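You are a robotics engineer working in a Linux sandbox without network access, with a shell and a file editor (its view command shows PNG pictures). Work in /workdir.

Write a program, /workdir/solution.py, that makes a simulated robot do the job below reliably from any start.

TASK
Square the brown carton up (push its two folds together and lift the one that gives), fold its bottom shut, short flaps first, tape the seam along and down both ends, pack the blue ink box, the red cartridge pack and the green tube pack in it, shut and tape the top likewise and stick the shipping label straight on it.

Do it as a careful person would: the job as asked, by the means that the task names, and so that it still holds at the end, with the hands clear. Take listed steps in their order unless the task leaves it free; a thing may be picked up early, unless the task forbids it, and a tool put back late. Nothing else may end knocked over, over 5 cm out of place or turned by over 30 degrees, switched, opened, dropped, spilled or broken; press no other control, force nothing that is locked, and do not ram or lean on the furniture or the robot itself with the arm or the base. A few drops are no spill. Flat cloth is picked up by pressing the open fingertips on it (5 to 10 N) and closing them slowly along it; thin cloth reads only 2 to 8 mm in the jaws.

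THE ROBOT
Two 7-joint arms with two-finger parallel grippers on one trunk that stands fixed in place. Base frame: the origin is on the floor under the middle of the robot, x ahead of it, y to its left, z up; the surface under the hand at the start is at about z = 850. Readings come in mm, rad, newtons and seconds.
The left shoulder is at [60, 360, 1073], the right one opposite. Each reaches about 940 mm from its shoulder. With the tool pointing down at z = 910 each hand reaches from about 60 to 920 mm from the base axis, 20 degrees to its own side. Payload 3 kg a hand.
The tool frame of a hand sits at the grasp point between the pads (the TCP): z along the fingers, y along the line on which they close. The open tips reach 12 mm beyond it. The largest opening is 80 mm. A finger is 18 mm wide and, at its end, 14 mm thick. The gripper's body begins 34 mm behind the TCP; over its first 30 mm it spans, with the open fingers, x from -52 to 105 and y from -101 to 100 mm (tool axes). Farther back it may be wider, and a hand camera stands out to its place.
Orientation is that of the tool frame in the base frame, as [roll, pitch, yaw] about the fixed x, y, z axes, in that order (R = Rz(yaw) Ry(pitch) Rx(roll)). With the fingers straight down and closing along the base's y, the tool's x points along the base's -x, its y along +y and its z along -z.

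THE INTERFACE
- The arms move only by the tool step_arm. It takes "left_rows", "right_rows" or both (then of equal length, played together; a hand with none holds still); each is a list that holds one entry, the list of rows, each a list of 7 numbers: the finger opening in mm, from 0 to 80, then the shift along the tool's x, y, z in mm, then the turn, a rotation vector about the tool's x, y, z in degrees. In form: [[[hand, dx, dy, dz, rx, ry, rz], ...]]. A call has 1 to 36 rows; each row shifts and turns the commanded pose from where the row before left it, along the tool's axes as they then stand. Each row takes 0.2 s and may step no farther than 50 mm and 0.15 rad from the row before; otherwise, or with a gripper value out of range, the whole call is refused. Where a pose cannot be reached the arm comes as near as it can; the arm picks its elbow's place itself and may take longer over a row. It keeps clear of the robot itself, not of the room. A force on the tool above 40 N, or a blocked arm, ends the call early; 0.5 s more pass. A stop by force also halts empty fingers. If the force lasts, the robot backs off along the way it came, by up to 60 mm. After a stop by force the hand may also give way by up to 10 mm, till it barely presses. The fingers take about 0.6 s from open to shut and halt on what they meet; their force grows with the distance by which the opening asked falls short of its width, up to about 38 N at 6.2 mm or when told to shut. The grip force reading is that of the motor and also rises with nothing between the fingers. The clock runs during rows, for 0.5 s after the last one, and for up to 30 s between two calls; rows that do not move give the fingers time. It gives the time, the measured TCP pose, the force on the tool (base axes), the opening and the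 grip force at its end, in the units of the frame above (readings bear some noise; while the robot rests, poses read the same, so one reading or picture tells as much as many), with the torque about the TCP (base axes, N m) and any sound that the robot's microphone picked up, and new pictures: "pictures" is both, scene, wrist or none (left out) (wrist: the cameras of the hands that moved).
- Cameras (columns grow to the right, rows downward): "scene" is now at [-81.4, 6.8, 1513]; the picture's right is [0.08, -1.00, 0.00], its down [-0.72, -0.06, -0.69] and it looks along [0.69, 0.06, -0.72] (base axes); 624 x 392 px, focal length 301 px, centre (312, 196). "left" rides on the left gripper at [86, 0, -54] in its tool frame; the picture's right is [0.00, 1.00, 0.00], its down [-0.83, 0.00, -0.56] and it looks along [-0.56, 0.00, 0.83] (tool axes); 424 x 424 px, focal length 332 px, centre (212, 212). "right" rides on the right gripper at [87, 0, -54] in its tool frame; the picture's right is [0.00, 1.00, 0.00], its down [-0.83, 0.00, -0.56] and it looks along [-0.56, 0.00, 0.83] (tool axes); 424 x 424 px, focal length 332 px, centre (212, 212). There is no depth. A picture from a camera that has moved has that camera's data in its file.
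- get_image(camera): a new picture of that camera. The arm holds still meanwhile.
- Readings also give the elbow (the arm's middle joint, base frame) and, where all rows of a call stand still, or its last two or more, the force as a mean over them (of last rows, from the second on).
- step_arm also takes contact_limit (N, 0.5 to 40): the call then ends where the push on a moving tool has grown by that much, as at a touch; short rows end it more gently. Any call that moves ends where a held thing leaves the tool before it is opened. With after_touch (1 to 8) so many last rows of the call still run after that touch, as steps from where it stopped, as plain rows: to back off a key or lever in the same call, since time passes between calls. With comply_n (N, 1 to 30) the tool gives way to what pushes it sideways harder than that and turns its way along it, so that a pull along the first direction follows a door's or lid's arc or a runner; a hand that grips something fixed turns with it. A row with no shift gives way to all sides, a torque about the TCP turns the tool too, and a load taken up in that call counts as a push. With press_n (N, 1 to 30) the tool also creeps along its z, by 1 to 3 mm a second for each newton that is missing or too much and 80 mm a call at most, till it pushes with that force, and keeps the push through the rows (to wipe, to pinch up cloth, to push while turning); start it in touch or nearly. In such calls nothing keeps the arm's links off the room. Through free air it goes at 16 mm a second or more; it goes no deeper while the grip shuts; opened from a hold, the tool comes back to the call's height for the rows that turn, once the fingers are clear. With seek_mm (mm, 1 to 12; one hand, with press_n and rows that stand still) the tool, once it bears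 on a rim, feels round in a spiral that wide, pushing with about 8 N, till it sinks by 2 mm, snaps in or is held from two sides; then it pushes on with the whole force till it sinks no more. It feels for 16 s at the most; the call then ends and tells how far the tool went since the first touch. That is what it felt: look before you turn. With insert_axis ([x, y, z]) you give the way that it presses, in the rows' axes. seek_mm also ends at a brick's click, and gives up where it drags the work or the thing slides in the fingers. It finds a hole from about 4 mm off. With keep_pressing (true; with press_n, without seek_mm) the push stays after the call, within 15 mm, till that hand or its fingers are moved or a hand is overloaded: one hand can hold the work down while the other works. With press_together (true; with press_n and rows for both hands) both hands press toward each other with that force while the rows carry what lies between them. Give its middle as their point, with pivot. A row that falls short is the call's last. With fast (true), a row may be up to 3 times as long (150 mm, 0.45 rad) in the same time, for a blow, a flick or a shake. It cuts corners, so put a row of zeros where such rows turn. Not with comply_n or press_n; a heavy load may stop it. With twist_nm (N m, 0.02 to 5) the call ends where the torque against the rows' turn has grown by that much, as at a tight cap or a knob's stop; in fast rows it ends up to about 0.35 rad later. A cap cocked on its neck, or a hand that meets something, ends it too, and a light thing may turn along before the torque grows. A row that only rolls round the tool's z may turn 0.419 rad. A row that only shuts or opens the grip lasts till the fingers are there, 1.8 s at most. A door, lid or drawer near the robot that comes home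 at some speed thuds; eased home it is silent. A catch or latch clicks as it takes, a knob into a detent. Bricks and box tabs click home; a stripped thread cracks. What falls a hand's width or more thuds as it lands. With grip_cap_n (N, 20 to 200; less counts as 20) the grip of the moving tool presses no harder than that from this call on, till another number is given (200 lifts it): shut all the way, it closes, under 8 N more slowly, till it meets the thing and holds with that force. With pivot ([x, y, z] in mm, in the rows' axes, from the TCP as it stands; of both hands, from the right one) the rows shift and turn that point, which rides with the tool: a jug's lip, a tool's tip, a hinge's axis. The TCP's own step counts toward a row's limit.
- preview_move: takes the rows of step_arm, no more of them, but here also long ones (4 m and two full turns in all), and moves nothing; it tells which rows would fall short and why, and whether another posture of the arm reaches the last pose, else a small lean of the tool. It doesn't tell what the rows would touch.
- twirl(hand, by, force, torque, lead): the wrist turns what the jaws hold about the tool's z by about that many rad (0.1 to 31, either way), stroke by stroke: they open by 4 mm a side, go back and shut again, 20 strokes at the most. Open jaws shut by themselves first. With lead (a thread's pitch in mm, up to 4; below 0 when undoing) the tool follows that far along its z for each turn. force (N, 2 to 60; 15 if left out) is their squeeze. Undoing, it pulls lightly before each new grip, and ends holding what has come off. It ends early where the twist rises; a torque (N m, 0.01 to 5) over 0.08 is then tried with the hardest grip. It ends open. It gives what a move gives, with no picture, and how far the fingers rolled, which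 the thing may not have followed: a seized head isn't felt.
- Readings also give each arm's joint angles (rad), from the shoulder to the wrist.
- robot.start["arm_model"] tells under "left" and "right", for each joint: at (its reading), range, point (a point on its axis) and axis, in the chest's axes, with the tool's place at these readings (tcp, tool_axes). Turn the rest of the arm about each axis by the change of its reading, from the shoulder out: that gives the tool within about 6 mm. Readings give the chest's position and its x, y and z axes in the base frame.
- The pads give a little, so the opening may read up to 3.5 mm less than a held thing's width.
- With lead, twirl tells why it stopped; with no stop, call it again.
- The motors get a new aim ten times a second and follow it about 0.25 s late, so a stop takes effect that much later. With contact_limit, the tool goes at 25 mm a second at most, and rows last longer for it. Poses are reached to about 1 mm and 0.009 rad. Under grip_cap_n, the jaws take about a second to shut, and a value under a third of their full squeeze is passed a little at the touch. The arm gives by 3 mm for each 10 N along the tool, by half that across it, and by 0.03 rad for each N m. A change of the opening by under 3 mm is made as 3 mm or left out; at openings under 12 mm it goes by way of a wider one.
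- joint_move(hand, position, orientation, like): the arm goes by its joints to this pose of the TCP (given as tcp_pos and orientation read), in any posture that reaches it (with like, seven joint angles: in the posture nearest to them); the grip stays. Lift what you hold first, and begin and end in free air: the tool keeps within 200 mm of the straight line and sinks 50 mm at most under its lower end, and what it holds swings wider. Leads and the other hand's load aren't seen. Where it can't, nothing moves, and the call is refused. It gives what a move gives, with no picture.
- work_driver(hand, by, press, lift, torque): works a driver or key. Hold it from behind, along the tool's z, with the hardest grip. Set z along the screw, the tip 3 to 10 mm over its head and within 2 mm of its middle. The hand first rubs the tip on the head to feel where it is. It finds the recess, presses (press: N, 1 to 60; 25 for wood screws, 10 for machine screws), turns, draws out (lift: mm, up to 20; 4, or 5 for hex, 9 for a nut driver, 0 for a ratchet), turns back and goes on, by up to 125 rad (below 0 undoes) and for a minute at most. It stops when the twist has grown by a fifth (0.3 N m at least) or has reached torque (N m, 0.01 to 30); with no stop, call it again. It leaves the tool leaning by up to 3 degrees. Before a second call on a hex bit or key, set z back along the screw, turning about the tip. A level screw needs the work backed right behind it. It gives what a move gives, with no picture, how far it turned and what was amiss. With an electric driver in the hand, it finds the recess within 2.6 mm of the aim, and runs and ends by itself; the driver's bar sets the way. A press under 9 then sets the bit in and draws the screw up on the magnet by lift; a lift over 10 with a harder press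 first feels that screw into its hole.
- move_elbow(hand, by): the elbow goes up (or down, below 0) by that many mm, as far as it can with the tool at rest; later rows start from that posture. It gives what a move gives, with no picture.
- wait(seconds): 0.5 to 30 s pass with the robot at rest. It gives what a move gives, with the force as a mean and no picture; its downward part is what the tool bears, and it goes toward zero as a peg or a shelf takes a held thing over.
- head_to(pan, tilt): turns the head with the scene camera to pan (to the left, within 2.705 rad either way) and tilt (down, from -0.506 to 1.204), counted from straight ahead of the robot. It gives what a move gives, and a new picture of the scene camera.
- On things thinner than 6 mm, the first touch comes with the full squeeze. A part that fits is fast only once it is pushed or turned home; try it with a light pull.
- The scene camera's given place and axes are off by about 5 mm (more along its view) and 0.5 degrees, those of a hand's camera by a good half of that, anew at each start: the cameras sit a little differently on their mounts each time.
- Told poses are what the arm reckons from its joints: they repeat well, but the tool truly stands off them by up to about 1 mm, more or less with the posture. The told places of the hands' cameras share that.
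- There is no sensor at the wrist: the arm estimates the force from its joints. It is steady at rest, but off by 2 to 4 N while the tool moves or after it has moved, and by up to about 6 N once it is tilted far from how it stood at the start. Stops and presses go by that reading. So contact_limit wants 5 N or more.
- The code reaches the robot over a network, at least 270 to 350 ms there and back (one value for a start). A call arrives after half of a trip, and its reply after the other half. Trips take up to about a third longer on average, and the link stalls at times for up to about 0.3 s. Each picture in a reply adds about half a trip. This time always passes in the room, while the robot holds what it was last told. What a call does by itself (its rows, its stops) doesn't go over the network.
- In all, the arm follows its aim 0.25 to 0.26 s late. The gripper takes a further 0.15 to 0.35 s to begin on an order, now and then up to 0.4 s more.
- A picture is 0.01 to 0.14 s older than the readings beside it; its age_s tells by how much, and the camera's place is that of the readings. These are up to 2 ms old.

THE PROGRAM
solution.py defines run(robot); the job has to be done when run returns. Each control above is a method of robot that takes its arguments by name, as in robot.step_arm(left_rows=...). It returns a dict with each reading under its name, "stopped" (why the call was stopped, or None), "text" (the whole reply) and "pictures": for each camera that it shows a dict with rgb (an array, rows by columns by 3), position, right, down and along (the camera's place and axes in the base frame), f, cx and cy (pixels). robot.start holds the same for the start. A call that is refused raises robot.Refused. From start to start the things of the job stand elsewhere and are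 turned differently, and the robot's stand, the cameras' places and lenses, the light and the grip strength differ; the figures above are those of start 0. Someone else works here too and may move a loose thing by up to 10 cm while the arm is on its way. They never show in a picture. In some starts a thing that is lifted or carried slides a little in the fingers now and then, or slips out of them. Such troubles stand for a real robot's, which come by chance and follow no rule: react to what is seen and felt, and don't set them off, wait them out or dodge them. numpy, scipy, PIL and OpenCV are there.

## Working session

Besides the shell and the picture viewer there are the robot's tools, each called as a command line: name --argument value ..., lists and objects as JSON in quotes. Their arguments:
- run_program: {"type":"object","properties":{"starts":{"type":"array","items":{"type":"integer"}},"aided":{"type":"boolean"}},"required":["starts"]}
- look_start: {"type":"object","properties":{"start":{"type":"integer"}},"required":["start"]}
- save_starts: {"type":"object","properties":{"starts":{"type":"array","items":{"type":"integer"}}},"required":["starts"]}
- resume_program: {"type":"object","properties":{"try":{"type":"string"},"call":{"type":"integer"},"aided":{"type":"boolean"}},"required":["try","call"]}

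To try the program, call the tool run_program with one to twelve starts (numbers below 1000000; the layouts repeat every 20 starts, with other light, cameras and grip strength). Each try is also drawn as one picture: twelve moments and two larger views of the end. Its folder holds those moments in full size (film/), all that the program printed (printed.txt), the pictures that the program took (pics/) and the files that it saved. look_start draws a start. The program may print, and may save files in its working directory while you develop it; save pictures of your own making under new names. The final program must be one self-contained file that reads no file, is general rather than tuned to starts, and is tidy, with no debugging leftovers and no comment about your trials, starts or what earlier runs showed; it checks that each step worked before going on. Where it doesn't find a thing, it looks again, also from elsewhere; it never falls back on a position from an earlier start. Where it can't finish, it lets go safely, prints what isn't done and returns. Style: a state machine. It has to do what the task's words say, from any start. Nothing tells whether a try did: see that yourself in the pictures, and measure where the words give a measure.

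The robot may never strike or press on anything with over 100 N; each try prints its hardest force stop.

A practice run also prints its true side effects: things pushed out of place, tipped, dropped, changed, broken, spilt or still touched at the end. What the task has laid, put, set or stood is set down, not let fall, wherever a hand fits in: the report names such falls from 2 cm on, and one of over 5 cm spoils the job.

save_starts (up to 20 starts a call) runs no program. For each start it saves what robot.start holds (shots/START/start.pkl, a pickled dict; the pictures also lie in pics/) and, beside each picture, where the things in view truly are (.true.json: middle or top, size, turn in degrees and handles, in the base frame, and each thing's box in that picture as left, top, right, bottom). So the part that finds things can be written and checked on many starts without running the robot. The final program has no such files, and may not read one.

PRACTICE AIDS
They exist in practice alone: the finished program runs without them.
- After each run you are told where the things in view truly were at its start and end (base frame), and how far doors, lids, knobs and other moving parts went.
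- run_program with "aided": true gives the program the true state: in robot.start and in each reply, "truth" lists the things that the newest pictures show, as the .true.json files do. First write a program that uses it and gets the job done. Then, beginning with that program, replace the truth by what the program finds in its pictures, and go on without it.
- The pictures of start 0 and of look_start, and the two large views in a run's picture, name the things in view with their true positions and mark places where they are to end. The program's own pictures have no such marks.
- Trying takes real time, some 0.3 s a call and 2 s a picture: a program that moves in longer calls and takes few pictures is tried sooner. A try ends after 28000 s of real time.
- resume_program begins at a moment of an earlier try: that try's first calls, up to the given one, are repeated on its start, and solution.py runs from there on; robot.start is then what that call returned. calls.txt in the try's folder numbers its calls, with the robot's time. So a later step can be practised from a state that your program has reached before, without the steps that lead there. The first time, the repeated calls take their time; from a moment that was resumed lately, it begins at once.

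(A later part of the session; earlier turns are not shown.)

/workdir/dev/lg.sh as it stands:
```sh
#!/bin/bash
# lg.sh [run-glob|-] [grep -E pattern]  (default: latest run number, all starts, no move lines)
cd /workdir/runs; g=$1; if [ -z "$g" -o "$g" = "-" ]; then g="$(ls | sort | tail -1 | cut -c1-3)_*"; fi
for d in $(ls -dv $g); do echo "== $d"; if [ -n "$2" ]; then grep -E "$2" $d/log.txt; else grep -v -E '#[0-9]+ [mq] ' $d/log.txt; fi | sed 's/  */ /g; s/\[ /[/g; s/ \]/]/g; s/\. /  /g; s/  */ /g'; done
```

run_program --starts '[60,63,44,55,53,46,50,58]' --aided true

```text
start 60: the program ran to its end; ended at 311 s after 109 calls; force stops 0; side effects: none; picture: runs/082_start60/film.png
truly, at the start (base frame, mm): brown carton middle [608.0, 75.0, 852.0], turned -49.0 degrees; blue ink box middle [320.0, 234.0, 872.0], turned 150.0 degrees; brown carton inside top [573.0, 44.0, 928.0], turned -49.0 degrees; red cartridge pack middle [424.0, 131.0, 867.0], turned 59.0 degrees; green tube pack middle [477.0, 273.0, 863.0], turned -42.0 degrees; shipping label middle [925.0, -390.0, 925.0], turned -16.0 degrees; brown carton back bottom flap middle [639.0, -98.0, 861.0], turned to 0.0 degrees (shut 90.0, open 0.0); brown carton left top flap middle [651.0, 159.0, 858.0], turned to 0.0 degrees (shut 90.0, open 0.0); brown carton left wall middle [585.0, 102.0, 858.0], turned to 2.0 degrees (shut 90.0, open 0.0); brown carton front top flap middle [677.0, 136.0, 852.0], turned to 0.0 degrees (shut 90.0, open 0.0); brown carton front bottom flap middle [540.0, 15.0, 852.0], turned to 0.0 degrees (shut 90.0, open 0.0); brown carton back wall middle [708.0, -37.0, 861.0], turned to 178.0 degrees (shut 90.0, open 0.0); brown carton left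 bottom flap middle [520.0, 44.0, 858.0], turned to 0.0 degrees (shut 90.0, open 0.0); red tape gun middle [837.0, -170.0, 879.0], turned 54.0 degrees; brown carton back top flap middle [776.0, 23.0, 861.0], turned to 0.0 degrees (shut 90.0, open 0.0); carton leaflet middle [922.0, 191.0, 983.0], turned -40.0 degrees
truly, at the end (base frame, mm): brown carton middle [473.0, 3.0, 979.0], turned -123.0 degrees; blue ink box middle [320.0, 234.0, 872.0], turned 150.0 degrees; red cartridge pack middle [424.0, 131.0, 867.0], turned 59.0 degrees; green tube pack middle [477.0, 273.0, 863.0], turned -42.0 degrees; shipping label middle [925.0, -390.0, 925.0], turned -16.0 degrees; brown carton right bottom flap middle [476.0, -134.0, 1066.0], turned to 0.0 degrees (shut 90.0, open 0.0); brown carton right wall middle [476.0, -134.0, 979.0], turned to 88.4 degrees (shut 90.0, open 0.0); brown carton back bottom flap middle [600.0, -83.0, 1070.0], turned to 0.0 degrees (shut 90.0, open 0.0); brown carton right top flap middle [476.0, -134.0, 892.0], turned to -0.0 degrees (shut 90.0, open 0.0); brown carton left bottom flap middle [598.0, 54.0, 1066.0], turned to 0.0 degrees (shut 90.0, open 0.0); brown carton front bottom flap middle [473.0, 3.0, 1070.0], turned to 0.1 degrees (shut 90.0, open 0.0); brown carton back wall middle [600.0, -83.0, 979.0], turned to 91.6 degrees (shut 90.0, open 0.0)
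truly, parts that move: brown carton back bottom flap turns from 90 (shut) to 0 (open) degrees: 0 at the start, 0 to 0 on the way, 0 at the end; brown carton left top flap turns from 90 (shut) to 0 (open) degrees: 0 at the start, 0 to 0 on the way, 0 at the end; brown carton left wall turns from 90 (shut) to 0 (open) degrees: 2 at the start, 2 to 127.3 on the way, 88.4 at the end; brown carton front top flap turns from 90 (shut) to 0 (open) degrees: 0 at the start, 0 to 0.3 on the way, 0.3 at the end; brown carton front bottom flap turns from 90 (shut) to 0 (open) degrees: 0 at the start, 0 to 0.1 on the way, 0.1 at the end; brown carton back wall turns from 90 (shut) to 0 (open) degrees: 178 at the start, 52.7 to 178 on the way, 91.6 at the end; brown carton left bottom flap turns from 90 (shut) to 0 (open) degrees: 0 at the start, 0 to 0 on the way, 0 at the end; brown carton back top flap turns from 90 (shut) to 0 (open) degrees: 0 at the start, -0.2 to 0 on the way, -0.1 at the end
Could not yet shut and tape its bottom: a pose is out of reach.
Could not yet shut and tape its bottom: a pose is out of reach.
Could not yet shut and tape its bottom: a pose is out of reach.
Could not yet shut and tape its bottom: a pose is out of reach.
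Could not yet shut and tape its bottom: a pose is out of reach.
Could not yet shut and tape its bottom: a pose is out of reach.
Could not yet shut and tape its bottom: a pose is out of reach.
Not done: shut and tape its bottom, pack the blue ink box, pack the red cartridge pack, pack the green tube pack, shut and tape its top, stick the label on.

start 63: the program ran to its end; ended at 1173 s after 474 calls; force stops 0; side effects: none; picture: runs/082_start63/film.png
truly, at the start (base frame, mm): brown carton middle [550.0, 25.0, 852.0], turned -90.0 degrees; blue ink box middle [702.0, 375.0, 872.0], turned -84.0 degrees; brown carton inside top [503.0, 25.0, 928.0], turned -90.0 degrees; red cartridge pack middle [567.0, 374.0, 867.0], turned -171.0 degrees; green tube pack middle [716.0, 210.0, 863.0], turned -144.0 degrees; shipping label middle [575.0, -490.0, 925.0], turned -90.0 degrees; brown carton back top flap middle [641.0, -125.0, 861.0], turned to 0.0 degrees (shut 90.0, open 0.0); brown carton back wall middle [550.0, -125.0, 861.0], turned to 178.0 degrees (shut 90.0, open 0.0); red tape gun middle [569.0, -351.0, 879.0], turned 10.0 degrees; brown carton front top flap middle [641.0, 25.0, 852.0], turned to 0.0 degrees (shut 90.0, open 0.0); brown carton back bottom flap middle [459.0, -125.0, 861.0], turned to 0.0 degrees (shut 90.0, open 0.0); brown carton left top flap middle [637.0, 60.0, 858.0], turned to 0.0 degrees (shut 90.0, open 0.0); carton leaflet middle [919.0, -20.0, 983.0], turned -90.0 degrees; brown carton left wall middle [550.0, 60.0, 858.0], turned to 2.0 degrees (shut 90.0, open 0.0); brown carton front bottom flap middle [459.0, 25.0, 852.0], turned to 0.0 degrees (shut 90.0, open 0.0); brown carton left bottom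 flap middle [463.0, 60.0, 858.0], turned to 0.0 degrees (shut 90.0, open 0.0)
truly, at the end (base frame, mm): brown carton middle [579.0, 86.0, 905.0], turned -8.0 degrees; shipping label middle [561.0, -15.0, 960.0], turned -97.0 degrees; label feeder middle [601.0, -490.0, 887.0], turned -90.0 degrees; red tape gun middle [569.0, -350.0, 879.0], turned 11.0 degrees
truly, parts that move: brown carton back top flap turns from 90 (shut) to 0 (open) degrees: 0 at the start, -70.7 to 90.3 on the way, 89.6 at the end; brown carton back wall turns from 90 (shut) to 0 (open) degrees: 178 at the start, 52.8 to 178 on the way, 89.9 at the end; brown carton front top flap turns from 90 (shut) to 0 (open) degrees: 0 at the start, -70.4 to 90.3 on the way, 89.9 at the end; brown carton back bottom flap turns from 90 (shut) to 0 (open) degrees: 0 at the start, 0 to 90.1 on the way, 90 at the end; brown carton left top flap turns from 90 (shut) to 0 (open) degrees: 0 at the start, -3.8 to 100.9 on the way, 89.7 at the end; brown carton left wall turns from 90 (shut) to 0 (open) degrees: 2 at the start, 2 to 127.2 on the way, 90.1 at the end; brown carton front bottom flap turns from 90 (shut) to 0 (open) degrees: 0 at the start, 0 to 90.1 on the way, 90 at the end; brown carton left bottom flap turns from 90 (shut) to 0 (open) degrees: 0 at the start, 0 to 89.8 on the way, 89.7 at the end
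Could not yet shut and tape its top: the tape does not take hold.
Could not yet shut and tape its top: the seam is not taped.
The job is done.

start 44: the program ran to its end; ended at 963 s after 364 calls; force stops 0; side effects: blue ink box was let fall 2 cm into its place; picture: runs/082_start44/film.png
truly, at the start (base frame, mm): brown carton middle [562.0, 28.0, 852.0], turned -38.0 degrees; blue ink box middle [341.0, 117.0, 872.0], turned -22.0 degrees; brown carton inside top [533.0, -9.0, 928.0], turned -38.0 degrees; red cartridge pack middle [451.0, 256.0, 867.0], turned -59.0 degrees; green tube pack middle [631.0, 236.0, 863.0], turned 105.0 degrees; shipping label middle [956.0, -352.0, 925.0], turned -58.0 degrees; brown carton back bottom flap middle [623.0, -137.0, 861.0], turned to 0.0 degrees (shut 90.0, open 0.0); brown carton front bottom flap middle [505.0, -44.0, 852.0], turned to 0.0 degrees (shut 90.0, open 0.0); brown carton left bottom flap middle [480.0, -19.0, 858.0], turned to 0.0 degrees (shut 90.0, open 0.0); brown carton back wall middle [680.0, -65.0, 861.0], turned to 178.0 degrees (shut 90.0, open 0.0); brown carton left top flap middle [589.0, 118.0, 858.0], turned to 0.0 degrees (shut 90.0, open 0.0); brown carton left wall middle [534.0, 50.0, 858.0], turned to 2.0 degrees (shut 90.0, open 0.0); brown carton front top flap middle [619.0, 100.0, 852.0], turned to 0.0 degrees (shut 90.0, open 0.0); brown carton back top flap middle [736.0, 7.0, 861.0], turned to 0.0 degrees (shut 90.0, open 0.0); carton leaflet middle [940.0, 198.0, 983.0], turned -45.0 degrees
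truly, at the end (base frame, mm): brown carton middle [667.0, 88.0, 905.0], turned 14.0 degrees; blue ink box middle [760.0, 24.0, 879.0], turned 103.0 degrees; red cartridge pack middle [449.0, 261.0, 867.0], turned -61.0 degrees; green tube pack middle [631.0, 236.0, 863.0], turned 105.0 degrees; shipping label middle [956.0, -352.0, 925.0], turned -58.0 degrees; red tape gun middle [598.0, -184.0, 879.0], turned 136.0 degrees
truly, parts that move: brown carton back bottom flap turns from 90 (shut) to 0 (open) degrees: 0 at the start, 0 to 90.3 on the way, 89.9 at the end; brown carton front bottom flap turns from 90 (shut) to 0 (open) degrees: 0 at the start, 0 to 90.2 on the way, 90 at the end; brown carton left bottom flap turns from 90 (shut) to 0 (open) degrees: 0 at the start, 0 to 90 on the way, 89.7 at the end; brown carton back wall turns from 90 (shut) to 0 (open) degrees: 178 at the start, 53.2 to 178 on the way, 90.5 at the end; brown carton left top flap turns from 90 (shut) to 0 (open) degrees: 0 at the start, -2.4 to 0 on the way, -1.4 at the end; brown carton left wall turns from 90 (shut) to 0 (open) degrees: 2 at the start, 2 to 126.8 on the way, 89.5 at the end; brown carton front top flap turns from 90 (shut) to 0 (open) degrees: 0 at the start, -69.7 to 1.1 on the way, -33.4 at the end; brown carton back top flap turns from 90 (shut) to 0 (open) degrees: 0 at the start, -70.1 to 1.3 on the way, -33.6 at the end
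Could not yet shut and tape its bottom: stopped in row 19 (right hand): the held thing left the tool; the commanded pose is now the measured one.
Could not yet shut and tape its bottom: the tape gun's handle is not in the fingers.
Could not yet shut and tape its bottom: the tape gun's handle is not in the fingers.
Could not yet shut and tape its bottom: the tape gun did not lie ready.
Could not yet shut and tape its bottom: a pose is out of reach.
Could not yet shut and tape its bottom: stopped in row 8 (right hand): the force on the tool changed by as much as was asked; the commanded pose now lies on the row's line, as far along as the tool got.
Could not yet pack the blue ink box: a pose is out of reach.
Could not yet pack the blue ink box: a pose is out of reach.
Could not yet pack the red cartridge pack: a pose is out of reach.
Could not yet pack the red cartridge pack: a pose is out of reach.
Could not yet pack the red cartridge pack: a pose is out of reach.
Could not yet pack the red cartridge pack: a pose is out of reach.
Could not yet pack the red cartridge pack: a pose is out of reach.
Could not yet pack the red cartridge pack: a pose is out of reach.
Could not yet pack the red cartridge pack: a pose is out of reach.
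Not done: pack the red cartridge pack, pack the green tube pack, shut and tape its top, stick the label on, put the tape gun back.

start 55: the program ran to its end; ended at 1479 s after 614 calls; force stops 2, the hardest at 58 N; side effects: none; picture: runs/082_start55/film.png
truly, at the start (base frame, mm): blue ink box middle [419.0, 240.0, 872.0], turned -113.0 degrees; brown carton inside top [374.0, -101.0, 928.0], turned -50.0 degrees; red cartridge pack middle [651.0, 135.0, 867.0], turned 63.0 degrees; green tube pack middle [621.0, 267.0, 863.0], turned 6.0 degrees; shipping label middle [494.0, -608.0, 925.0], turned -109.0 degrees; red tape gun middle [536.0, -375.0, 879.0], turned 21.0 degrees; brown carton right bottom flap middle [461.0, -268.0, 854.0], turned to -0.0 degrees (shut 90.0, open 0.0); brown carton right wall middle [529.0, -212.0, 854.0], turned to 2.0 degrees (shut 90.0, open 0.0); brown carton back bottom flap middle [436.0, -244.0, 861.0], turned to 0.0 degrees (shut 90.0, open 0.0); brown carton back wall middle [506.0, -185.0, 861.0], turned to 178.0 degrees (shut 90.0, open 0.0); label feeder middle [518.0, -617.0, 887.0], turned -109.0 degrees; brown carton right top flap middle [596.0, -156.0, 854.0], turned to -0.0 degrees (shut 90.0, open 0.0); brown carton back top flap middle [576.0, -127.0, 861.0], turned to 0.0 degrees (shut 90.0, open 0.0); carton leaflet middle [816.0, -165.0, 983.0], turned -91.0 degrees; brown carton left top flap middle [454.0, 13.0, 858.0], turned to 0.0 degrees (shut 90.0, open 0.0); brown carton front top flap middle [480.0, -12.0, 852.0], turned to 0.0 degrees (shut 90.0, open 0.0)
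truly, at the end (base frame, mm): brown carton middle [532.0, 167.0, 905.0], turned 0.0 degrees; shipping label middle [865.0, -105.0, 1042.0], turned -145.0 degrees; red tape gun middle [537.0, -374.0, 879.0], turned 22.0 degrees; label feeder middle [517.0, -616.0, 887.0], turned -109.0 degrees; brown carton front top flap middle [532.0, 129.0, 958.0], turned to 90.3 degrees (shut 90.0, open 0.0); brown carton left top flap middle [458.0, 90.0, 954.0], turned to 89.9 degrees (shut 90.0, open 0.0); brown carton left wall middle [420.0, 90.0, 905.0], turned to 89.9 degrees (shut 90.0, open 0.0)
truly, parts that move: brown carton right bottom flap turns from 90 (shut) to 0 (open) degrees: -0 at the start, -0 to 100.8 on the way, 89.7 at the end; brown carton right wall turns from 90 (shut) to 0 (open) degrees: 2 at the start, 2 to 126.8 on the way, 89.9 at the end; brown carton back bottom flap turns from 90 (shut) to 0 (open) degrees: 0 at the start, 0 to 90.3 on the way, 90 at the end; brown carton back wall turns from 90 (shut) to 0 (open) degrees: 178 at the start, 53.2 to 178 on the way, 90.1 at the end; brown carton right top flap turns from 90 (shut) to 0 (open) degrees: -0 at the start, -0 to 90 on the way, 89.9 at the end; brown carton back top flap turns from 90 (shut) to 0 (open) degrees: 0 at the start, -70.7 to 90.3 on the way, 90 at the end; brown carton left top flap turns from 90 (shut) to 0 (open) degrees: 0 at the start, -3.9 to 101.9 on the way, 89.9 at the end; brown carton front top flap turns from 90 (shut) to 0 (open) degrees: 0 at the start, -70.9 to 90.3 on the way, 90.3 at the end
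Could not yet shut and tape its bottom: dropped.
Could not yet shut and tape its bottom: the tape gun's handle is not in the fingers.
Could not yet shut and tape its bottom: the tape gun's handle is not in the fingers.
Could not yet shut and tape its bottom: the tape gun did not lie ready.
Could not yet shut and tape its bottom: the tape gun did not lie ready.
Could not yet shut and tape its bottom: the seam is not taped.
Could not yet stick the label on: stopped in row 1 (right hand): the force on the tool passed its limit at 40 N (the readings are from after the stop); the commanded pose is now the measured one.
Could not yet stick the label on: joint_move was refused: it found no way there; nothing moved.
Could not yet stick the label on: joint_move was refused: it found no way there; nothing moved.
Could not yet stick the label on: the shipping label does not show clearly.
Could not yet stick the label on: not found: shipping label.
Could not yet stick the label on: not found: shipping label.
Could not yet stick the label on: stopped in row 6 (right hand): the force on the tool passed its limit at 58 N (the readings are from after the stop); the commanded pose is now the measured one.
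Not done: stick the label on.

start 53: the program ran to its end; ended at 1183 s after 494 calls; force stops 0; side effects: none; picture: runs/082_start53/film.png
truly, at the start (base frame, mm): brown carton middle [650.0, 25.0, 852.0], turned -90.0 degrees; blue ink box middle [526.0, 370.0, 872.0], turned 14.0 degrees; brown carton inside top [603.0, 25.0, 928.0], turned -90.0 degrees; red cartridge pack middle [803.0, 310.0, 867.0], turned 101.0 degrees; green tube pack middle [790.0, 178.0, 863.0], turned 12.0 degrees; shipping label middle [675.0, -490.0, 925.0], turned -90.0 degrees; brown carton right bottom flap middle [563.0, -160.0, 854.0], turned to -0.0 degrees (shut 90.0, open 0.0); red tape gun middle [669.0, -351.0, 879.0], turned 10.0 degrees; brown carton right wall middle [650.0, -160.0, 854.0], turned to 2.0 degrees (shut 90.0, open 0.0); brown carton back bottom flap middle [559.0, -125.0, 861.0], turned to 0.0 degrees (shut 90.0, open 0.0); brown carton back wall middle [650.0, -125.0, 861.0], turned to 178.0 degrees (shut 90.0, open 0.0); brown carton back top flap middle [741.0, -125.0, 861.0], turned to 0.0 degrees (shut 90.0, open 0.0); label feeder middle [701.0, -490.0, 887.0], turned -90.0 degrees; brown carton left wall middle [650.0, 60.0, 858.0], turned to 2.0 degrees (shut 90.0, open 0.0); brown carton left bottom flap middle [563.0, 60.0, 858.0], turned to 0.0 degrees (shut 90.0, open 0.0); brown carton front bottom flap middle [559.0, 25.0, 852.0], turned to 0.0 degrees (shut 90.0, open 0.0)
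truly, at the end (base frame, mm): brown carton middle [580.0, 86.0, 905.0], turned -8.0 degrees; shipping label middle [561.0, -15.0, 960.0], turned -96.0 degrees; label feeder middle [701.0, -490.0, 887.0], turned -90.0 degrees; red tape gun middle [669.0, -350.0, 879.0], turned 11.0 degrees
truly, parts that move: brown carton right bottom flap turns from 90 (shut) to 0 (open) degrees: -0 at the start, -0 to 101.3 on the way, 89.7 at the end; brown carton right wall turns from 90 (shut) to 0 (open) degrees: 2 at the start, 2 to 126.5 on the way, 88.3 at the end; brown carton back bottom flap turns from 90 (shut) to 0 (open) degrees: 0 at the start, 0 to 90.3 on the way, 90 at the end; brown carton back wall turns from 90 (shut) to 0 (open) degrees: 178 at the start, 53.5 to 178 on the way, 91.7 at the end; brown carton back top flap turns from 90 (shut) to 0 (open) degrees: 0 at the start, -70.7 to 90.3 on the way, 90 at the end; brown carton left wall turns from 90 (shut) to 0 (open) degrees: 2 at the start, 2 to 126.5 on the way, 88.3 at the end; brown carton left bottom flap turns from 90 (shut) to 0 (open) degrees: 0 at the start, 0 to 90 on the way, 89.7 at the end; brown carton front bottom flap turns from 90 (shut) to 0 (open) degrees: 0 at the start, 0 to 90.3 on the way, 90 at the end
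Could not yet shut and tape its top: dropped.
Could not yet shut and tape its top: the tape gun did not lie ready.
Could not yet shut and tape its top: the seam is not taped.
The job is done.

start 46: the program ran to its end; ended at 1256 s after 518 calls; force stops 2, the hardest at 40 N; side effects: none; picture: runs/082_start46/film.png
truly, at the start (base frame, mm): brown carton middle [536.0, -13.0, 852.0], turned -81.0 degrees; blue ink box middle [422.0, 240.0, 872.0], turned -62.0 degrees; brown carton inside top [489.0, -20.0, 928.0], turned -81.0 degrees; red cartridge pack middle [542.0, 350.0, 867.0], turned 86.0 degrees; green tube pack middle [742.0, 349.0, 863.0], turned 116.0 degrees; shipping label middle [609.0, -518.0, 925.0], turned -91.0 degrees; red tape gun middle [578.0, -366.0, 879.0], turned -3.0 degrees; brown carton back wall middle [559.0, -161.0, 861.0], turned to 178.0 degrees (shut 90.0, open 0.0); brown carton back top flap middle [649.0, -147.0, 861.0], turned to 0.0 degrees (shut 90.0, open 0.0); brown carton back bottom flap middle [469.0, -175.0, 861.0], turned to 0.0 degrees (shut 90.0, open 0.0); brown carton front top flap middle [626.0, 1.0, 852.0], turned to 0.0 degrees (shut 90.0, open 0.0); label feeder middle [635.0, -518.0, 887.0], turned -91.0 degrees; brown carton front bottom flap middle [446.0, -27.0, 852.0], turned to 0.0 degrees (shut 90.0, open 0.0); brown carton left wall middle [531.0, 22.0, 858.0], turned to 2.0 degrees (shut 90.0, open 0.0); brown carton left top flap middle [617.0, 35.0, 858.0], turned to 0.0 degrees (shut 90.0, open 0.0); brown carton left bottom flap middle [444.0, 8.0, 858.0], turned to 0.0 degrees (shut 90.0, open 0.0)
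truly, at the end (base frame, mm): brown carton middle [548.0, 116.0, 905.0], turned -8.0 degrees; blue ink box middle [611.0, 35.0, 879.0], turned -98.0 degrees; green tube pack middle [543.0, 45.0, 900.0], turned 83.0 degrees; shipping label middle [609.0, -518.0, 925.0], turned -91.0 degrees; red tape gun middle [599.0, -302.0, 899.0], turned 160.0 degrees; label feeder middle [635.0, -518.0, 887.0], turned -91.0 degrees; brown carton front top flap middle [544.0, 86.0, 982.0], turned to 52.0 degrees (shut 90.0, open 0.0)
truly, parts that move: brown carton back wall turns from 90 (shut) to 0 (open) degrees: 178 at the start, 52.9 to 178 on the way, 90.7 at the end; brown carton back top flap turns from 90 (shut) to 0 (open) degrees: 0 at the start, -70 to 90.3 on the way, 51.8 at the end; brown carton back bottom flap turns from 90 (shut) to 0 (open) degrees: 0 at the start, 0 to 90.2 on the way, 90 at the end; brown carton front top flap turns from 90 (shut) to 0 (open) degrees: 0 at the start, -69.8 to 90.3 on the way, 52 at the end; brown carton front bottom flap turns from 90 (shut) to 0 (open) degrees: 0 at the start, 0 to 90.1 on the way, 90 at the end; brown carton left wall turns from 90 (shut) to 0 (open) degrees: 2 at the start, 2 to 127.1 on the way, 89.3 at the end; brown carton left top flap turns from 90 (shut) to 0 (open) degrees: 0 at the start, -3.1 to 102.3 on the way, 87.6 at the end; brown carton left bottom flap turns from 90 (shut) to 0 (open) degrees: 0 at the start, 0 to 89.9 on the way, 89.7 at the end
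Could not yet shut and tape its bottom: dropped.
Could not yet shut and tape its bottom: the tape gun did not lie ready.
Could not yet shut and tape its bottom: the tape gun's handle is not in the fingers.
Could not yet shut and tape its bottom: the tape gun's handle is not in the fingers.
Could not yet shut and tape its bottom: stopped in row 8 (right hand): the force on the tool changed by as much as was asked; the commanded pose now lies on the row's line, as far along as the tool got.
Could not yet shut and tape its bottom: stopped in row 14 (right hand): the force on the tool passed its limit at 40 N (the readings are from after the stop); the commanded pose is now the measured one.
Could not yet pack the blue ink box: stopped in row 13 (right hand): the force on the tool passed its limit at 40 N (the readings are from after the stop); the commanded pose is now the measured one.
Could not yet shut and tape its top: not found: tape gun.
Could not yet shut and tape its top: the seam is not taped.
Could not yet shut and tape its top: not found: tape gun.
Could not yet shut and tape its top: the seam is not taped.
Could not yet shut and tape its top: not found: tape gun.
Could not yet shut and tape its top: the seam is not taped.
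Could not yet shut and tape its top: not found: tape gun.
Not done: shut and tape its top, stick the label on, put the tape gun back.

start 50: the program ran to its end; ended at 992 s after 398 calls; force stops 0; side effects: none; picture: runs/082_start50/film.png
truly, at the start (base frame, mm): brown carton middle [468.0, 0.0, 852.0], turned -80.0 degrees; blue ink box middle [298.0, 229.0, 872.0], turned 102.0 degrees; brown carton inside top [421.0, -7.0, 928.0], turned -80.0 degrees; red cartridge pack middle [496.0, 329.0, 867.0], turned 7.0 degrees; green tube pack middle [588.0, 198.0, 863.0], turned 129.0 degrees; shipping label middle [568.0, -522.0, 925.0], turned -115.0 degrees; brown carton back top flap middle [583.0, -132.0, 861.0], turned to 0.0 degrees (shut 90.0, open 0.0); carton leaflet middle [781.0, -20.0, 983.0], turned -91.0 degrees; brown carton back wall middle [492.0, -147.0, 861.0], turned to 178.0 degrees (shut 90.0, open 0.0); red tape gun middle [456.0, -350.0, 879.0], turned 5.0 degrees; brown carton front top flap middle [558.0, 16.0, 852.0], turned to 0.0 degrees (shut 90.0, open 0.0); brown carton left top flap middle [548.0, 50.0, 858.0], turned to 0.0 degrees (shut 90.0, open 0.0); brown carton back bottom flap middle [402.0, -163.0, 861.0], turned to 0.0 degrees (shut 90.0, open 0.0); brown carton left wall middle [462.0, 35.0, 858.0], turned to 2.0 degrees (shut 90.0, open 0.0); brown carton left bottom flap middle [376.0, 21.0, 858.0], turned to 0.0 degrees (shut 90.0, open 0.0); brown carton front bottom flap middle [378.0, -15.0, 852.0], turned to 0.0 degrees (shut 90.0, open 0.0)
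truly, at the end (base frame, mm): brown carton middle [457.0, 188.0, 905.0], turned 0.0 degrees; blue ink box middle [529.0, 112.0, 879.0], turned 92.0 degrees; green tube pack middle [465.0, 114.0, 902.0], turned 93.0 degrees; shipping label middle [568.0, -522.0, 925.0], turned -115.0 degrees; brown carton front top flap middle [457.0, 157.0, 981.0], turned to 52.7 degrees (shut 90.0, open 0.0); label feeder middle [592.0, -533.0, 887.0], turned -115.0 degrees; brown carton left top flap middle [386.0, 113.0, 955.0], turned to 88.7 degrees (shut 90.0, open 0.0); brown carton right top flap middle [533.0, 109.0, 955.0], turned to 88.7 degrees (shut 90.0, open 0.0); brown carton back top flap middle [463.0, 64.0, 981.0], turned to 52.7 degrees (shut 90.0, open 0.0); red tape gun middle [589.0, -211.0, 877.0], turned 107.0 degrees; brown carton left wall middle [348.0, 111.0, 905.0], turned to 87.5 degrees (shut 90.0, open 0.0)
truly, parts that move: brown carton back top flap turns from 90 (shut) to 0 (open) degrees: 0 at the start, -68.7 to 90.3 on the way, 52.7 at the end; brown carton back wall turns from 90 (shut) to 0 (open) degrees: 178 at the start, 53.1 to 178 on the way, 92.5 at the end; brown carton front top flap turns from 90 (shut) to 0 (open) degrees: 0 at the start, -70.4 to 90.3 on the way, 52.7 at the end; brown carton left top flap turns from 90 (shut) to 0 (open) degrees: 0 at the start, -3.5 to 101.7 on the way, 88.7 at the end; brown carton back bottom flap turns from 90 (shut) to 0 (open) degrees: 0 at the start, 0 to 90.3 on the way, 90 at the end; brown carton left wall turns from 90 (shut) to 0 (open) degrees: 2 at the start, 2 to 126.9 on the way, 87.5 at the end; brown carton left bottom flap turns from 90 (shut) to 0 (open) degrees: 0 at the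 start, 0 to 90 on the way, 89.7 at the end; brown carton front bottom flap turns from 90 (shut) to 0 (open) degrees: 0 at the start, 0 to 90.3 on the way, 90 at the end
Could not yet pack the green tube pack: stopped in row 8 (left hand): the held thing left the tool; the commanded pose is now the measured one.
Could not yet shut and tape its top: dropped.
Could not yet shut and tape its top: the tape gun did not lie ready.
Could not yet shut and tape its top: the tape gun did not lie ready.
Could not yet shut and tape its top: the tape gun is not in sight.
Could not yet shut and tape its top: the tape gun is not in sight.
Could not yet shut and tape its top: the tape gun is not in sight.
Could not yet shut and tape its top: the seam is not taped.
Not done: shut and tape its top, stick the label on, put the tape gun back.

start 58: the program ran to its end; ended at 964 s after 391 calls; force stops 0; side effects: none; picture: runs/082_start58/film.png
truly, at the start (base frame, mm): brown carton middle [467.0, 3.0, 852.0], turned -107.0 degrees; blue ink box middle [388.0, 279.0, 872.0], turned -93.0 degrees; brown carton inside top [422.0, 17.0, 928.0], turned -107.0 degrees; red cartridge pack middle [558.0, 190.0, 867.0], turned 5.0 degrees; green tube pack middle [664.0, 303.0, 863.0], turned 66.0 degrees; shipping label middle [571.0, -568.0, 925.0], turned -100.0 degrees; brown carton back top flap middle [511.0, -167.0, 861.0], turned to 0.0 degrees (shut 90.0, open 0.0); brown carton back wall middle [423.0, -140.0, 861.0], turned to 178.0 degrees (shut 90.0, open 0.0); brown carton front top flap middle [555.0, -24.0, 852.0], turned to 0.0 degrees (shut 90.0, open 0.0); brown carton left top flap middle [561.0, 11.0, 858.0], turned to 0.0 degrees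 (shut 90.0, open 0.0); brown carton left wall middle [477.0, 36.0, 858.0], turned to 2.0 degrees (shut 90.0, open 0.0); brown carton back bottom flap middle [336.0, -114.0, 861.0], turned to 0.0 degrees (shut 90.0, open 0.0); red tape gun middle [593.0, -380.0, 879.0], turned -13.0 degrees; brown carton front bottom flap middle [380.0, 30.0, 852.0], turned to 0.0 degrees (shut 90.0, open 0.0); brown carton left bottom flap middle [394.0, 62.0, 858.0], turned to 0.0 degrees (shut 90.0, open 0.0); carton leaflet middle [845.0, -17.0, 983.0], turned -95.0 degrees
truly, at the end (base frame, mm): brown carton middle [516.0, 148.0, 905.0], turned -3.0 degrees; shipping label middle [504.0, 46.0, 960.0], turned -95.0 degrees; red tape gun middle [596.0, -380.0, 879.0], turned -13.0 degrees; label feeder middle [597.0, -573.0, 887.0], turned -100.0 degrees; brown carton front top flap middle [514.0, 110.0, 958.0], turned to 90.1 degrees (shut 90.0, open 0.0); brown carton left top flap middle [436.0, 74.0, 954.0], turned to 89.8 degrees (shut 90.0, open 0.0)
truly, parts that move: brown carton back top flap turns from 90 (shut) to 0 (open) degrees: 0 at the start, -71.1 to 90.3 on the way, 90.1 at the end; brown carton back wall turns from 90 (shut) to 0 (open) degrees: 178 at the start, 52.7 to 178 on the way, 88.6 at the end; brown carton front top flap turns from 90 (shut) to 0 (open) degrees: 0 at the start, -70.9 to 90.3 on the way, 90.1 at the end; brown carton left top flap turns from 90 (shut) to 0 (open) degrees: 0 at the start, -3.3 to 100.8 on the way, 89.8 at the end; brown carton left wall turns from 90 (shut) to 0 (open) degrees: 2 at the start, 2 to 127.3 on the way, 91.4 at the end; brown carton back bottom flap turns from 90 (shut) to 0 (open) degrees: 0 at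 the start, 0 to 90.3 on the way, 90 at the end; brown carton front bottom flap turns from 90 (shut) to 0 (open) degrees: 0 at the start, 0 to 90.3 on the way, 90 at the end; brown carton left bottom flap turns from 90 (shut) to 0 (open) degrees: 0 at the start, 0 to 90 on the way, 89.7 at the end
The job is done.
```

```bash
cd /workdir; dev/lg.sh 082_start60 'place_for|sight carton| T | q ' | sed -n '/place_for_standing/,$p' | grep -v -E ' q ' | head -8 | cut -c1-220; grep -E -A2 ' T .*short' runs/082_start60/log.txt | head -4| cut -c1-220; echo; dev/lg.sh 082_start63 'NOTE|TROUBLE'; grep -B22 'TROUBLE tape' runs/082_start63/log.txt | grep -v ' q ' | sed 's/  */ /g'
```

```text
 place_for_standing [540 -40 15.] 5.6s
 #44 sight carton [535.1 -41.6 57.1] err [-1.9 -1.6 0.1] fit [96 94] 0.0 bw=92 lw=88 rw=88 
 place_for_taping [580 0 -8.] 0.6s
 #45 T right hand out of reach, approached as far as the arm can: row 10 (row 10: the arm is stretched; short by 4.0 mm and 0.0 rad)
 #54 sight carton [535.6 -42.2 57.8] err [-1.4 -2.2 0.8] fit [96 94] 0.0 bw=92 lw=88 rw=88 
 place_for_taping [580 0 -8.] 0.6s
 #55 T right hand out of reach, approached as far as the arm can: row 10 (row 10: the arm is stretched; short by 7.0 mm and 0.0 rad)
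 #64 sight carton [536 -41.4 58.] err [-1 -1.4 1.] fit [96 94] 0.0 bw=92 lw=88 rw=88 
  #45 T right hand out of reach, approached as far as the arm can: row 10 (row 10: the arm is stretched; short by 4.0 mm and 0.0 rad)
  #45 m l[ 417.9   34.1 1157.6] F[0.7 0.4 1.8] g79.9 | r[ 649.8 -118.3 1156.3] F[ 1.7 -1.6  1. ] g80.1
  #45 q l[-0.32, -1.08, 1.11, 2.62, 1.77, 0.5, -1.0] | r[-0.02, 1.07, 0.57, 0.44, 0.47, 2.3, -1.89]
--

== 082_start63
NOTE layout 3 None
 NOTE opened [-2, 5, 13, 21, 22, 23]
 NOTE gun 21.4 [57.1 2.5 0.5] [0 0 0.6]
 NOTE gun 20.8 [57.5 2.3 0.7] [0 0 0.3]
 NOTE slid -1 0.9
 NOTE heard [118 -44.][118 -14.][98 13.5][-114 -14.9][-108 -37.] 13 0
 NOTE cut -46 heard: snap
 NOTE gun 21.0 [56.6 2.5 0.3] [0 0 -3.7]
 NOTE gun 21.3 [57.8 3 0.4] [0 0 3.1]
 NOTE slid 0 0.87
TROUBLE tape the tape does not take hold
 NOTE gun 20.7 [56.1 2.5 0.3] [0 0 -1.8]
 NOTE gun 21.0 [57.3 2.4 0.9] [0 0 0.2]
 NOTE slid 0 0.91
 NOTE heard [118 -44.][118 -14.][98 13.5][-108 -7.9][-103 -29.3] 13 0
 NOTE cut -46 heard: snap
 #297 m r[ 313.7 38.7 1077.5] F[ 1.4 2.3 -0.7] g22.1
 #298 m r[ 325.7 37.5 1071.7] F[-1.5 2.4 -1. ] g22.4
 #299 m r[ 331.8 36.4 1074.4] F[-0.5 3.1 -1.5] g23.1
 #300 T heard: rip
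 #300 m r[ 337.7 35.6 1078.7] F[ 0.1 3.6 -2.3] g24.2
 #301 m r[ 313.7 38.9 1071.4] F[ 3.7 1.4 -2.2] g24.2
 #302 m r[ 313.2 39. 1064.4] F[ 2.8 1.7 -2.2] g24.2
 #303 m r[ 326.1 37.7 1060.1] F[ 2.6 1.8 -1.4] g24.2
 #304 m r[ 332.6 36.5 1059.4] F[ 2.7 2. -2.2] g24.2
 #305 m r[ 337.4 35.5 1059.7] F[-1.1 4.1 -2.1] g24.2
 #306 m r[ 342.1 34.8 1058.9] F[-2.2 4.5 -1.6] g24.7
TROUBLE tape the tape does not take hold
```

```bash
cd /workdir; dev/lg.sh 082_start44 'NOTE|TROUBLE|^[A-Z_]+ #|place_for| T ' | grep -v -E 'heard: (rip|snap)|stops so far' | sed -n '/RETURN_GUN/,$p' | head -52 | cut -c1-175
```

```text
RETURN_GUN #109 t285
 #110 T heard: thud
 #110 T stopped in row 19 (right hand): the held thing left the tool; the commanded pose is now the measured one
TROUBLE return_gun stopped in row 19 (right hand): the held thing left the tool; the commanded pose is now the measured one
RECOVER #111 t290
FETCH_GUN #117 t301
 NOTE tumbled 129 [401.4 -52.5 1236.6] [0.9 -0.1 -0.5] [-0.3 -0.9 -0.4] [[927.0, -280.0, 956.0]]
 NOTE grip [0 -0 -1.] [363.9 -50.4 1257.6] [0.1 0.3 -0.9] -101 4 0
TROUBLE fetch_gun the tape gun's handle is not in the fingers
RECOVER #133 t353
FETCH_GUN #137 t359
 NOTE tumbled 149 [427.9 -13 1267.4] [0.7 -0.2 -0.6] [-0.6 -0.6 -0.5] [[927.0, -280.0, 956.0]]
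 NOTE grip [0 0 1.] [395.9 -4.9 1295.7] [0.3 0.4 -0.9] 46 14 0
TROUBLE fetch_gun the tape gun's handle is not in the fingers
RECOVER #153 t409
FETCH_GUN #157 t415
 NOTE tumbled 169 [698.6 120.7 1017.] [-0.9 -0.5 0.1] [-0.2 0.5 0.8] [[927.0, -280.0, 956.0]]
 NOTE grip [0 1 0.] [734.2 141.9 1016.3] [0.4 -0.3 -0.8] 128 3271 1050
 NOTE touch [600 40.9 1098.6] [0 0.6 -0.8] 19 [3214, 2382, 0, 0, 0]
RECOVER #177 t479
FETCH_GUN #180 t482
 NOTE tumbled 192 [918.9 -283 962.7] [-0.7 -0.6 -0.4] [0.5 0.1 -0.9] [[927.0, -280.0, 956.0]]
 NOTE grip [0 1 0.] [945.9 -258.9 983.1] [0.6 0.3 -0.7] -3 207 126
 #194 T stopped in row 11 (right hand): the force on the tool changed by as much as was asked; the commanded pose now lies on the row's line, as far along as the tool got
 #196 T right hand out of reach, approached as far as the arm can: row 12 (row 12: the arm is stretched; short by 15.0 mm and 0.017 rad)
TROUBLE fetch_gun a pose is out of reach
RECOVER #197 t531
FETCH_GUN #208 t562
 NOTE tumbled 220 [554.3 -190.5 906.1] [-0.3 -0.9 0.2] [-0.1 -0.2 -1.] [[678.0, -236.0, 879.0]]
 NOTE grip [0 1 0.] [568.3 -151.7 897.9] [-0.1 -0.2 -1.] 0 1 0
 #222 T stopped in row 8 (right hand): the force on the tool changed by as much as was asked; the commanded pose now lies on the row's line, as far along as the tool got
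TROUBLE fetch_gun stopped in row 8 (right hand): the force on the tool changed by as much as was asked; the commanded pose now lies on the row's line, as far along as t
RECOVER #223 t608
INSPECT_SEAM #228 t615
TURN_OVER #236 t636
 place_for_packing [680 10 15.] 7.9s
SPREAD_FLAPS #248 t678
TAKE_PACK #261 t703
 #265 T left hand out of reach, approached as far as the arm can: row 3 (row 3: the arm would meet the robot's body; short by 5.0 mm and 0.0 rad)
TROUBLE take_pack a pose is out of reach
RECOVER #266 t715
LOOK_INSIDE #271 t724
TAKE_PACK #273 t734
STOW_PACK #279 t751
 #286 T the left forearm leant on something, up to 47 N
 #286 T hardest press of base, trunk or arm so far: 47 N
 #286 T stopped in row 6 (left hand): the arm was blocked (forearm on something outside); the commanded pose is now the measured one
 #287 T the left forearm leant on something, up to 8 N
 #287 T hardest press of base, trunk or arm so far: 47 N
 #288 T the left forearm leant on something, up to 6 N
 #288 T hardest press of base, trunk or arm so far: 47 N
 #289 T hardest press of base, trunk or arm so far: 47 N
```

View /workdir/runs/082_start44/film.png

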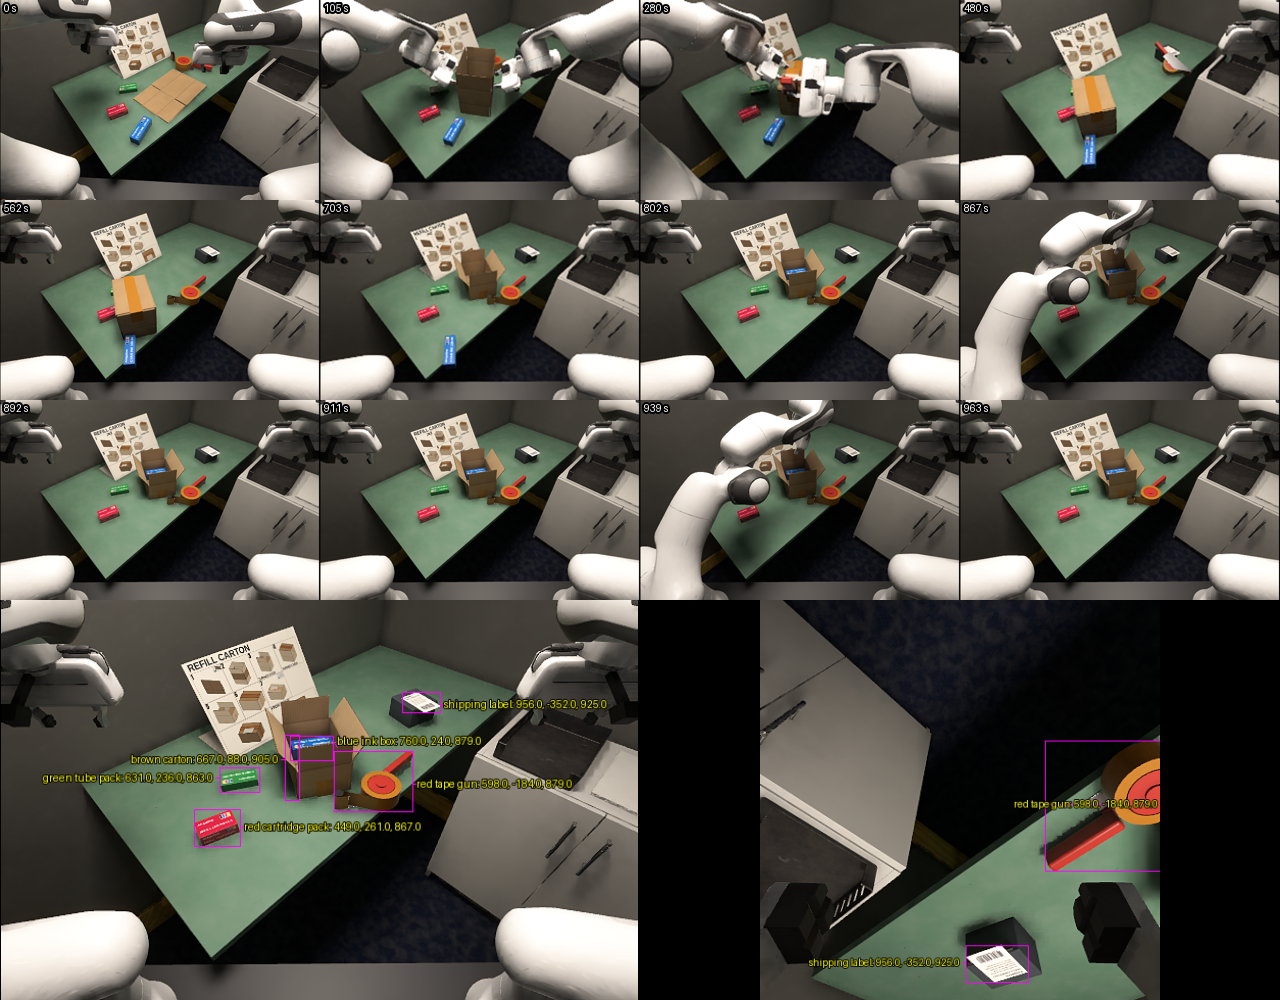

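```bash
cd /workdir; for s in 55 46 50; do dev/lg.sh 082_start$s 'NOTE (tum|grip|touch|drop)|TROUBLE|^(FETCH|PEEL|STICK|PRESS|INSP)[A-Z_]+ #| T |label grip' | grep -v -E 'heard: (rip|snap)|stops so far|hardest press' | sed -n '/NOTE dropped/,$p' | head -42 | cut -c1-150; echo; done
```

```text
NOTE dropped 3 0.65 0.0 82
TROUBLE take_gun dropped
FETCH_GUN #89 t230
 NOTE tumbled 101 [776.5 -467.1 1074.] [-0.2 0.9 0.5] [0.7 0.5 -0.5] [[651.0, -321.0, 871.0]]
 NOTE grip [0 -1 0.] [784.8 -503.3 1055.6] [0.7 0.2 -0.6] 66 102 0
TROUBLE fetch_gun the tape gun's handle is not in the fingers
FETCH_GUN #110 t288
 NOTE tumbled 122 [776.4 -488.2 1073.2] [-0.1 0.9 0.4] [0.9 0.3 -0.4] [[651.0, -321.0, 871.0]]
 NOTE grip [0 -1 0.] [779.1 -527.1 1059.] [0.9 0 -0.5] 55 209 0
TROUBLE fetch_gun the tape gun's handle is not in the fingers
FETCH_GUN #131 t346
 NOTE tumbled 143 [652.1 -318.2 867.9] [-0.9 0.4 0.] [0.1 0.2 -1.] [[651.0, -321.0, 871.0]]
 NOTE grip [0 1 0.] [689.8 -335.6 868.6] [0.3 0.1 -1.] -73 2 603
 NOTE touch [547.6 -243.9 921.7] [0 0 -1.] -58 [0, 0, 0, 0, 0]
 #145 T stopped in row 8 (right hand): the force on the tool changed by as much as was asked; the commanded pose now lies on the row's line, as far al
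FETCH_GUN #152 t404
 NOTE tumbled 164 [592.3 -314.5 866.7] [-0.9 0.4 0.1] [-0 0.1 -1.] [[594.0, -318.0, 871.0]]
 NOTE grip [0 1 0.] [631 -330.9 866.5] [-0 0.1 -1.] -68 0 150
 #166 T stopped in row 11 (right hand): the force on the tool changed by as much as was asked; the commanded pose now lies on the row's line, as far a
FETCH_GUN #179 t482
 NOTE tumbled 191 [446.4 -277.1 881.5] [1 0 -0.1] [0.1 -0.1 1.] [[444.0, -280.0, 879.0]]
INSPECT_SEAM #205 t548
INSPECT_SEAM #287 t739
INSPECT_SEAM #471 t1197
PEEL_LABEL #479 t1212
 label grip (0, 1) [0.03, -0.42, -0.53, 2.59, 2.7, -0.07, -1.37] [0.83, -0.12, 0.07, 2.14, -0.89, 0.79, -3.25]
 #491 T stopped in row 1 (right hand): the force on the tool passed its limit at 40 N (the readings are from after the stop); the commanded pose is no
TROUBLE peel_label stopped in row 1 (right hand): the force on the tool passed its limit at 40 N (the readings are from after the stop); the commanded
 #497 T right hand out of reach, approached as far as the arm can: row 13 (row 13: joint 6 at its end (1 is at the shoulder); short by 14.0 mm and 0.0
TROUBLE recover joint_move was refused: it found no way there; nothing moved
 #502 T right hand out of reach, approached as far as the arm can: row 10 (row 10: joint 6, 7 at its end (1 is at the shoulder); short by 11.0 mm and 
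TROUBLE recover joint_move was refused: it found no way there; nothing moved
PEEL_LABEL #509 t1278
TROUBLE peel_label the shipping label does not show clearly
PEEL_LABEL #548 t1366
TROUBLE peel_label not found: shipping label
PEEL_LABEL #569 t1408
TROUBLE peel_label not found: shipping label
PEEL_LABEL #592 t1452
 #600 T stopped in row 6 (right hand): the force on the tool passed its limit at 58 N (the readings are from after the stop); the commanded pose is no
TROUBLE peel_label stopped in row 6 (right hand): the force on the tool passed its limit at 58 N (the readings are from after the stop); the commanded

NOTE dropped 1 0.3 0.0 104
TROUBLE return_gun dropped
FETCH_GUN #111 t278
 NOTE tumbled 123 [818.8 -244.3 886.9] [-0.8 0.4 0.4] [-0.6 -0.8 -0.2] [[826.0, -250.0, 882.0]]
 NOTE grip [0 -0 -1.] [852.2 -263.1 870.8] [-0 0.3 -1.] -80 995 502
 NOTE touch [713 -178.9 989.2] [0 0 -1.] -61 [0, 0, 0, 0, 0]
FETCH_GUN #132 t338
 NOTE tumbled 144 [709.3 -341 886.8] [-0.8 0.4 0.4] [-0.5 -0.8 -0.2] [[715.0, -345.0, 882.0]]
 NOTE grip [0 0 1.] [744.2 -359.3 872.1] [-0.3 0.3 -0.9] 113 9 278
TROUBLE fetch_gun the tape gun's handle is not in the fingers
FETCH_GUN #154 t398
 NOTE tumbled 166 [710.3 -341.3 886.6] [-0.8 0.4 0.4] [-0.5 -0.8 -0.1] [[715.0, -345.0, 882.0]]
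 NOTE grip [0 0 1.] [745.2 -360.1 872.3] [-0.3 0.3 -0.9] 112 8 241
TROUBLE fetch_gun the tape gun's handle is not in the fingers
FETCH_GUN #176 t456
 NOTE tumbled 188 [709.9 -340.9 887.6] [-0.8 0.4 0.4] [-0.5 -0.8 -0.2] [[715.0, -344.0, 882.0]]
 NOTE grip [0 0 1.] [744.2 -359.5 873.5] [-0 0.2 -1.] 108 1 291
 #190 T stopped in row 8 (right hand): the force on the tool changed by as much as was asked; the commanded pose now lies on the row's line, as far al
TROUBLE fetch_gun stopped in row 8 (right hand): the force on the tool changed by as much as was asked; the commanded pose now lies on the row's line,
FETCH_GUN #196 t510
 NOTE tumbled 208 [709.5 -341.8 887.1] [-0.8 0.4 0.4] [-0.5 -0.8 -0.2] [[715.0, -344.0, 882.0]]
 NOTE grip [0 0 1.] [743.9 -360.5 873.1] [-0 0.2 -1.] 108 1 321
 NOTE touch [600.8 -278.1 981.3] [0 0 -1.] -54 [0, 0, 0, 0, 0]
 #210 T stopped in row 10 (right hand): the force on the tool changed by as much as was asked; the commanded pose now lies on the row's line, as far a
 #211 T stopped in row 14 (right hand): the force on the tool passed its limit at 40 N (the readings are from after the stop); the commanded pose is n
TROUBLE fetch_gun stopped in row 14 (right hand): the force on the tool passed its limit at 40 N (the readings are from after the stop); the commanded
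INSPECT_SEAM #217 t566
 #229 T stopped in row 13 (right hand): the force on the tool passed its limit at 40 N (the readings are from after the stop); the commanded pose is n
TROUBLE turn_over stopped in row 13 (right hand): the force on the tool passed its limit at 40 N (the readings are from after the stop); the commanded
TROUBLE take_gun not found: tape gun
INSPECT_SEAM #379 t955
TROUBLE take_gun not found: tape gun
INSPECT_SEAM #426 t1056
TROUBLE take_gun not found: tape gun
INSPECT_SEAM #473 t1156
TROUBLE take_gun not found: tape gun

NOTE dropped 1 0.7 0.0 273
TROUBLE tape dropped
FETCH_GUN #280 t696
 NOTE tumbled 294 [787.2 128.8 1007.1] [-0.7 0.1 -0.7] [0 -1 -0.1] [[799.0, 133.0, 1005.0]]
 NOTE grip [0 0 1.] [816.3 126.3 1036.6] [0.8 0.1 -0.5] 88 223 7226
 NOTE touch [711.6 137.9 971.7] [0.3 0.2 -0.9] -88 [49, 49, 49, 0, 0]
 #296 T stopped in row 7 (right hand): the force on the tool changed by as much as was asked; the commanded pose now lies on the row's line, as far al
FETCH_GUN #304 t764
 NOTE tumbled 318 [698.8 -64.5 870.] [-0.3 1 0.] [0.3 0.1 -1.] [[698.0, -65.0, 871.0]]
 NOTE grip [0 -1 0.] [709.8 -104.5 871.2] [0.3 -0.2 -0.9] 31 3 538
 NOTE touch [687 63.1 928.7] [-0.1 0.4 -0.9] 68 [0, 0, 0, 0, 0]
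 #320 T stopped in row 9 (right hand): the force on the tool changed by as much as was asked; the commanded pose now lies on the row's line, as far al
FETCH_GUN #328 t829
TROUBLE fetch_gun the tape gun is not in sight
FETCH_GUN #347 t875
TROUBLE fetch_gun the tape gun is not in sight
FETCH_GUN #366 t919
TROUBLE fetch_gun the tape gun is not in sight
INSPECT_SEAM #385 t966
```

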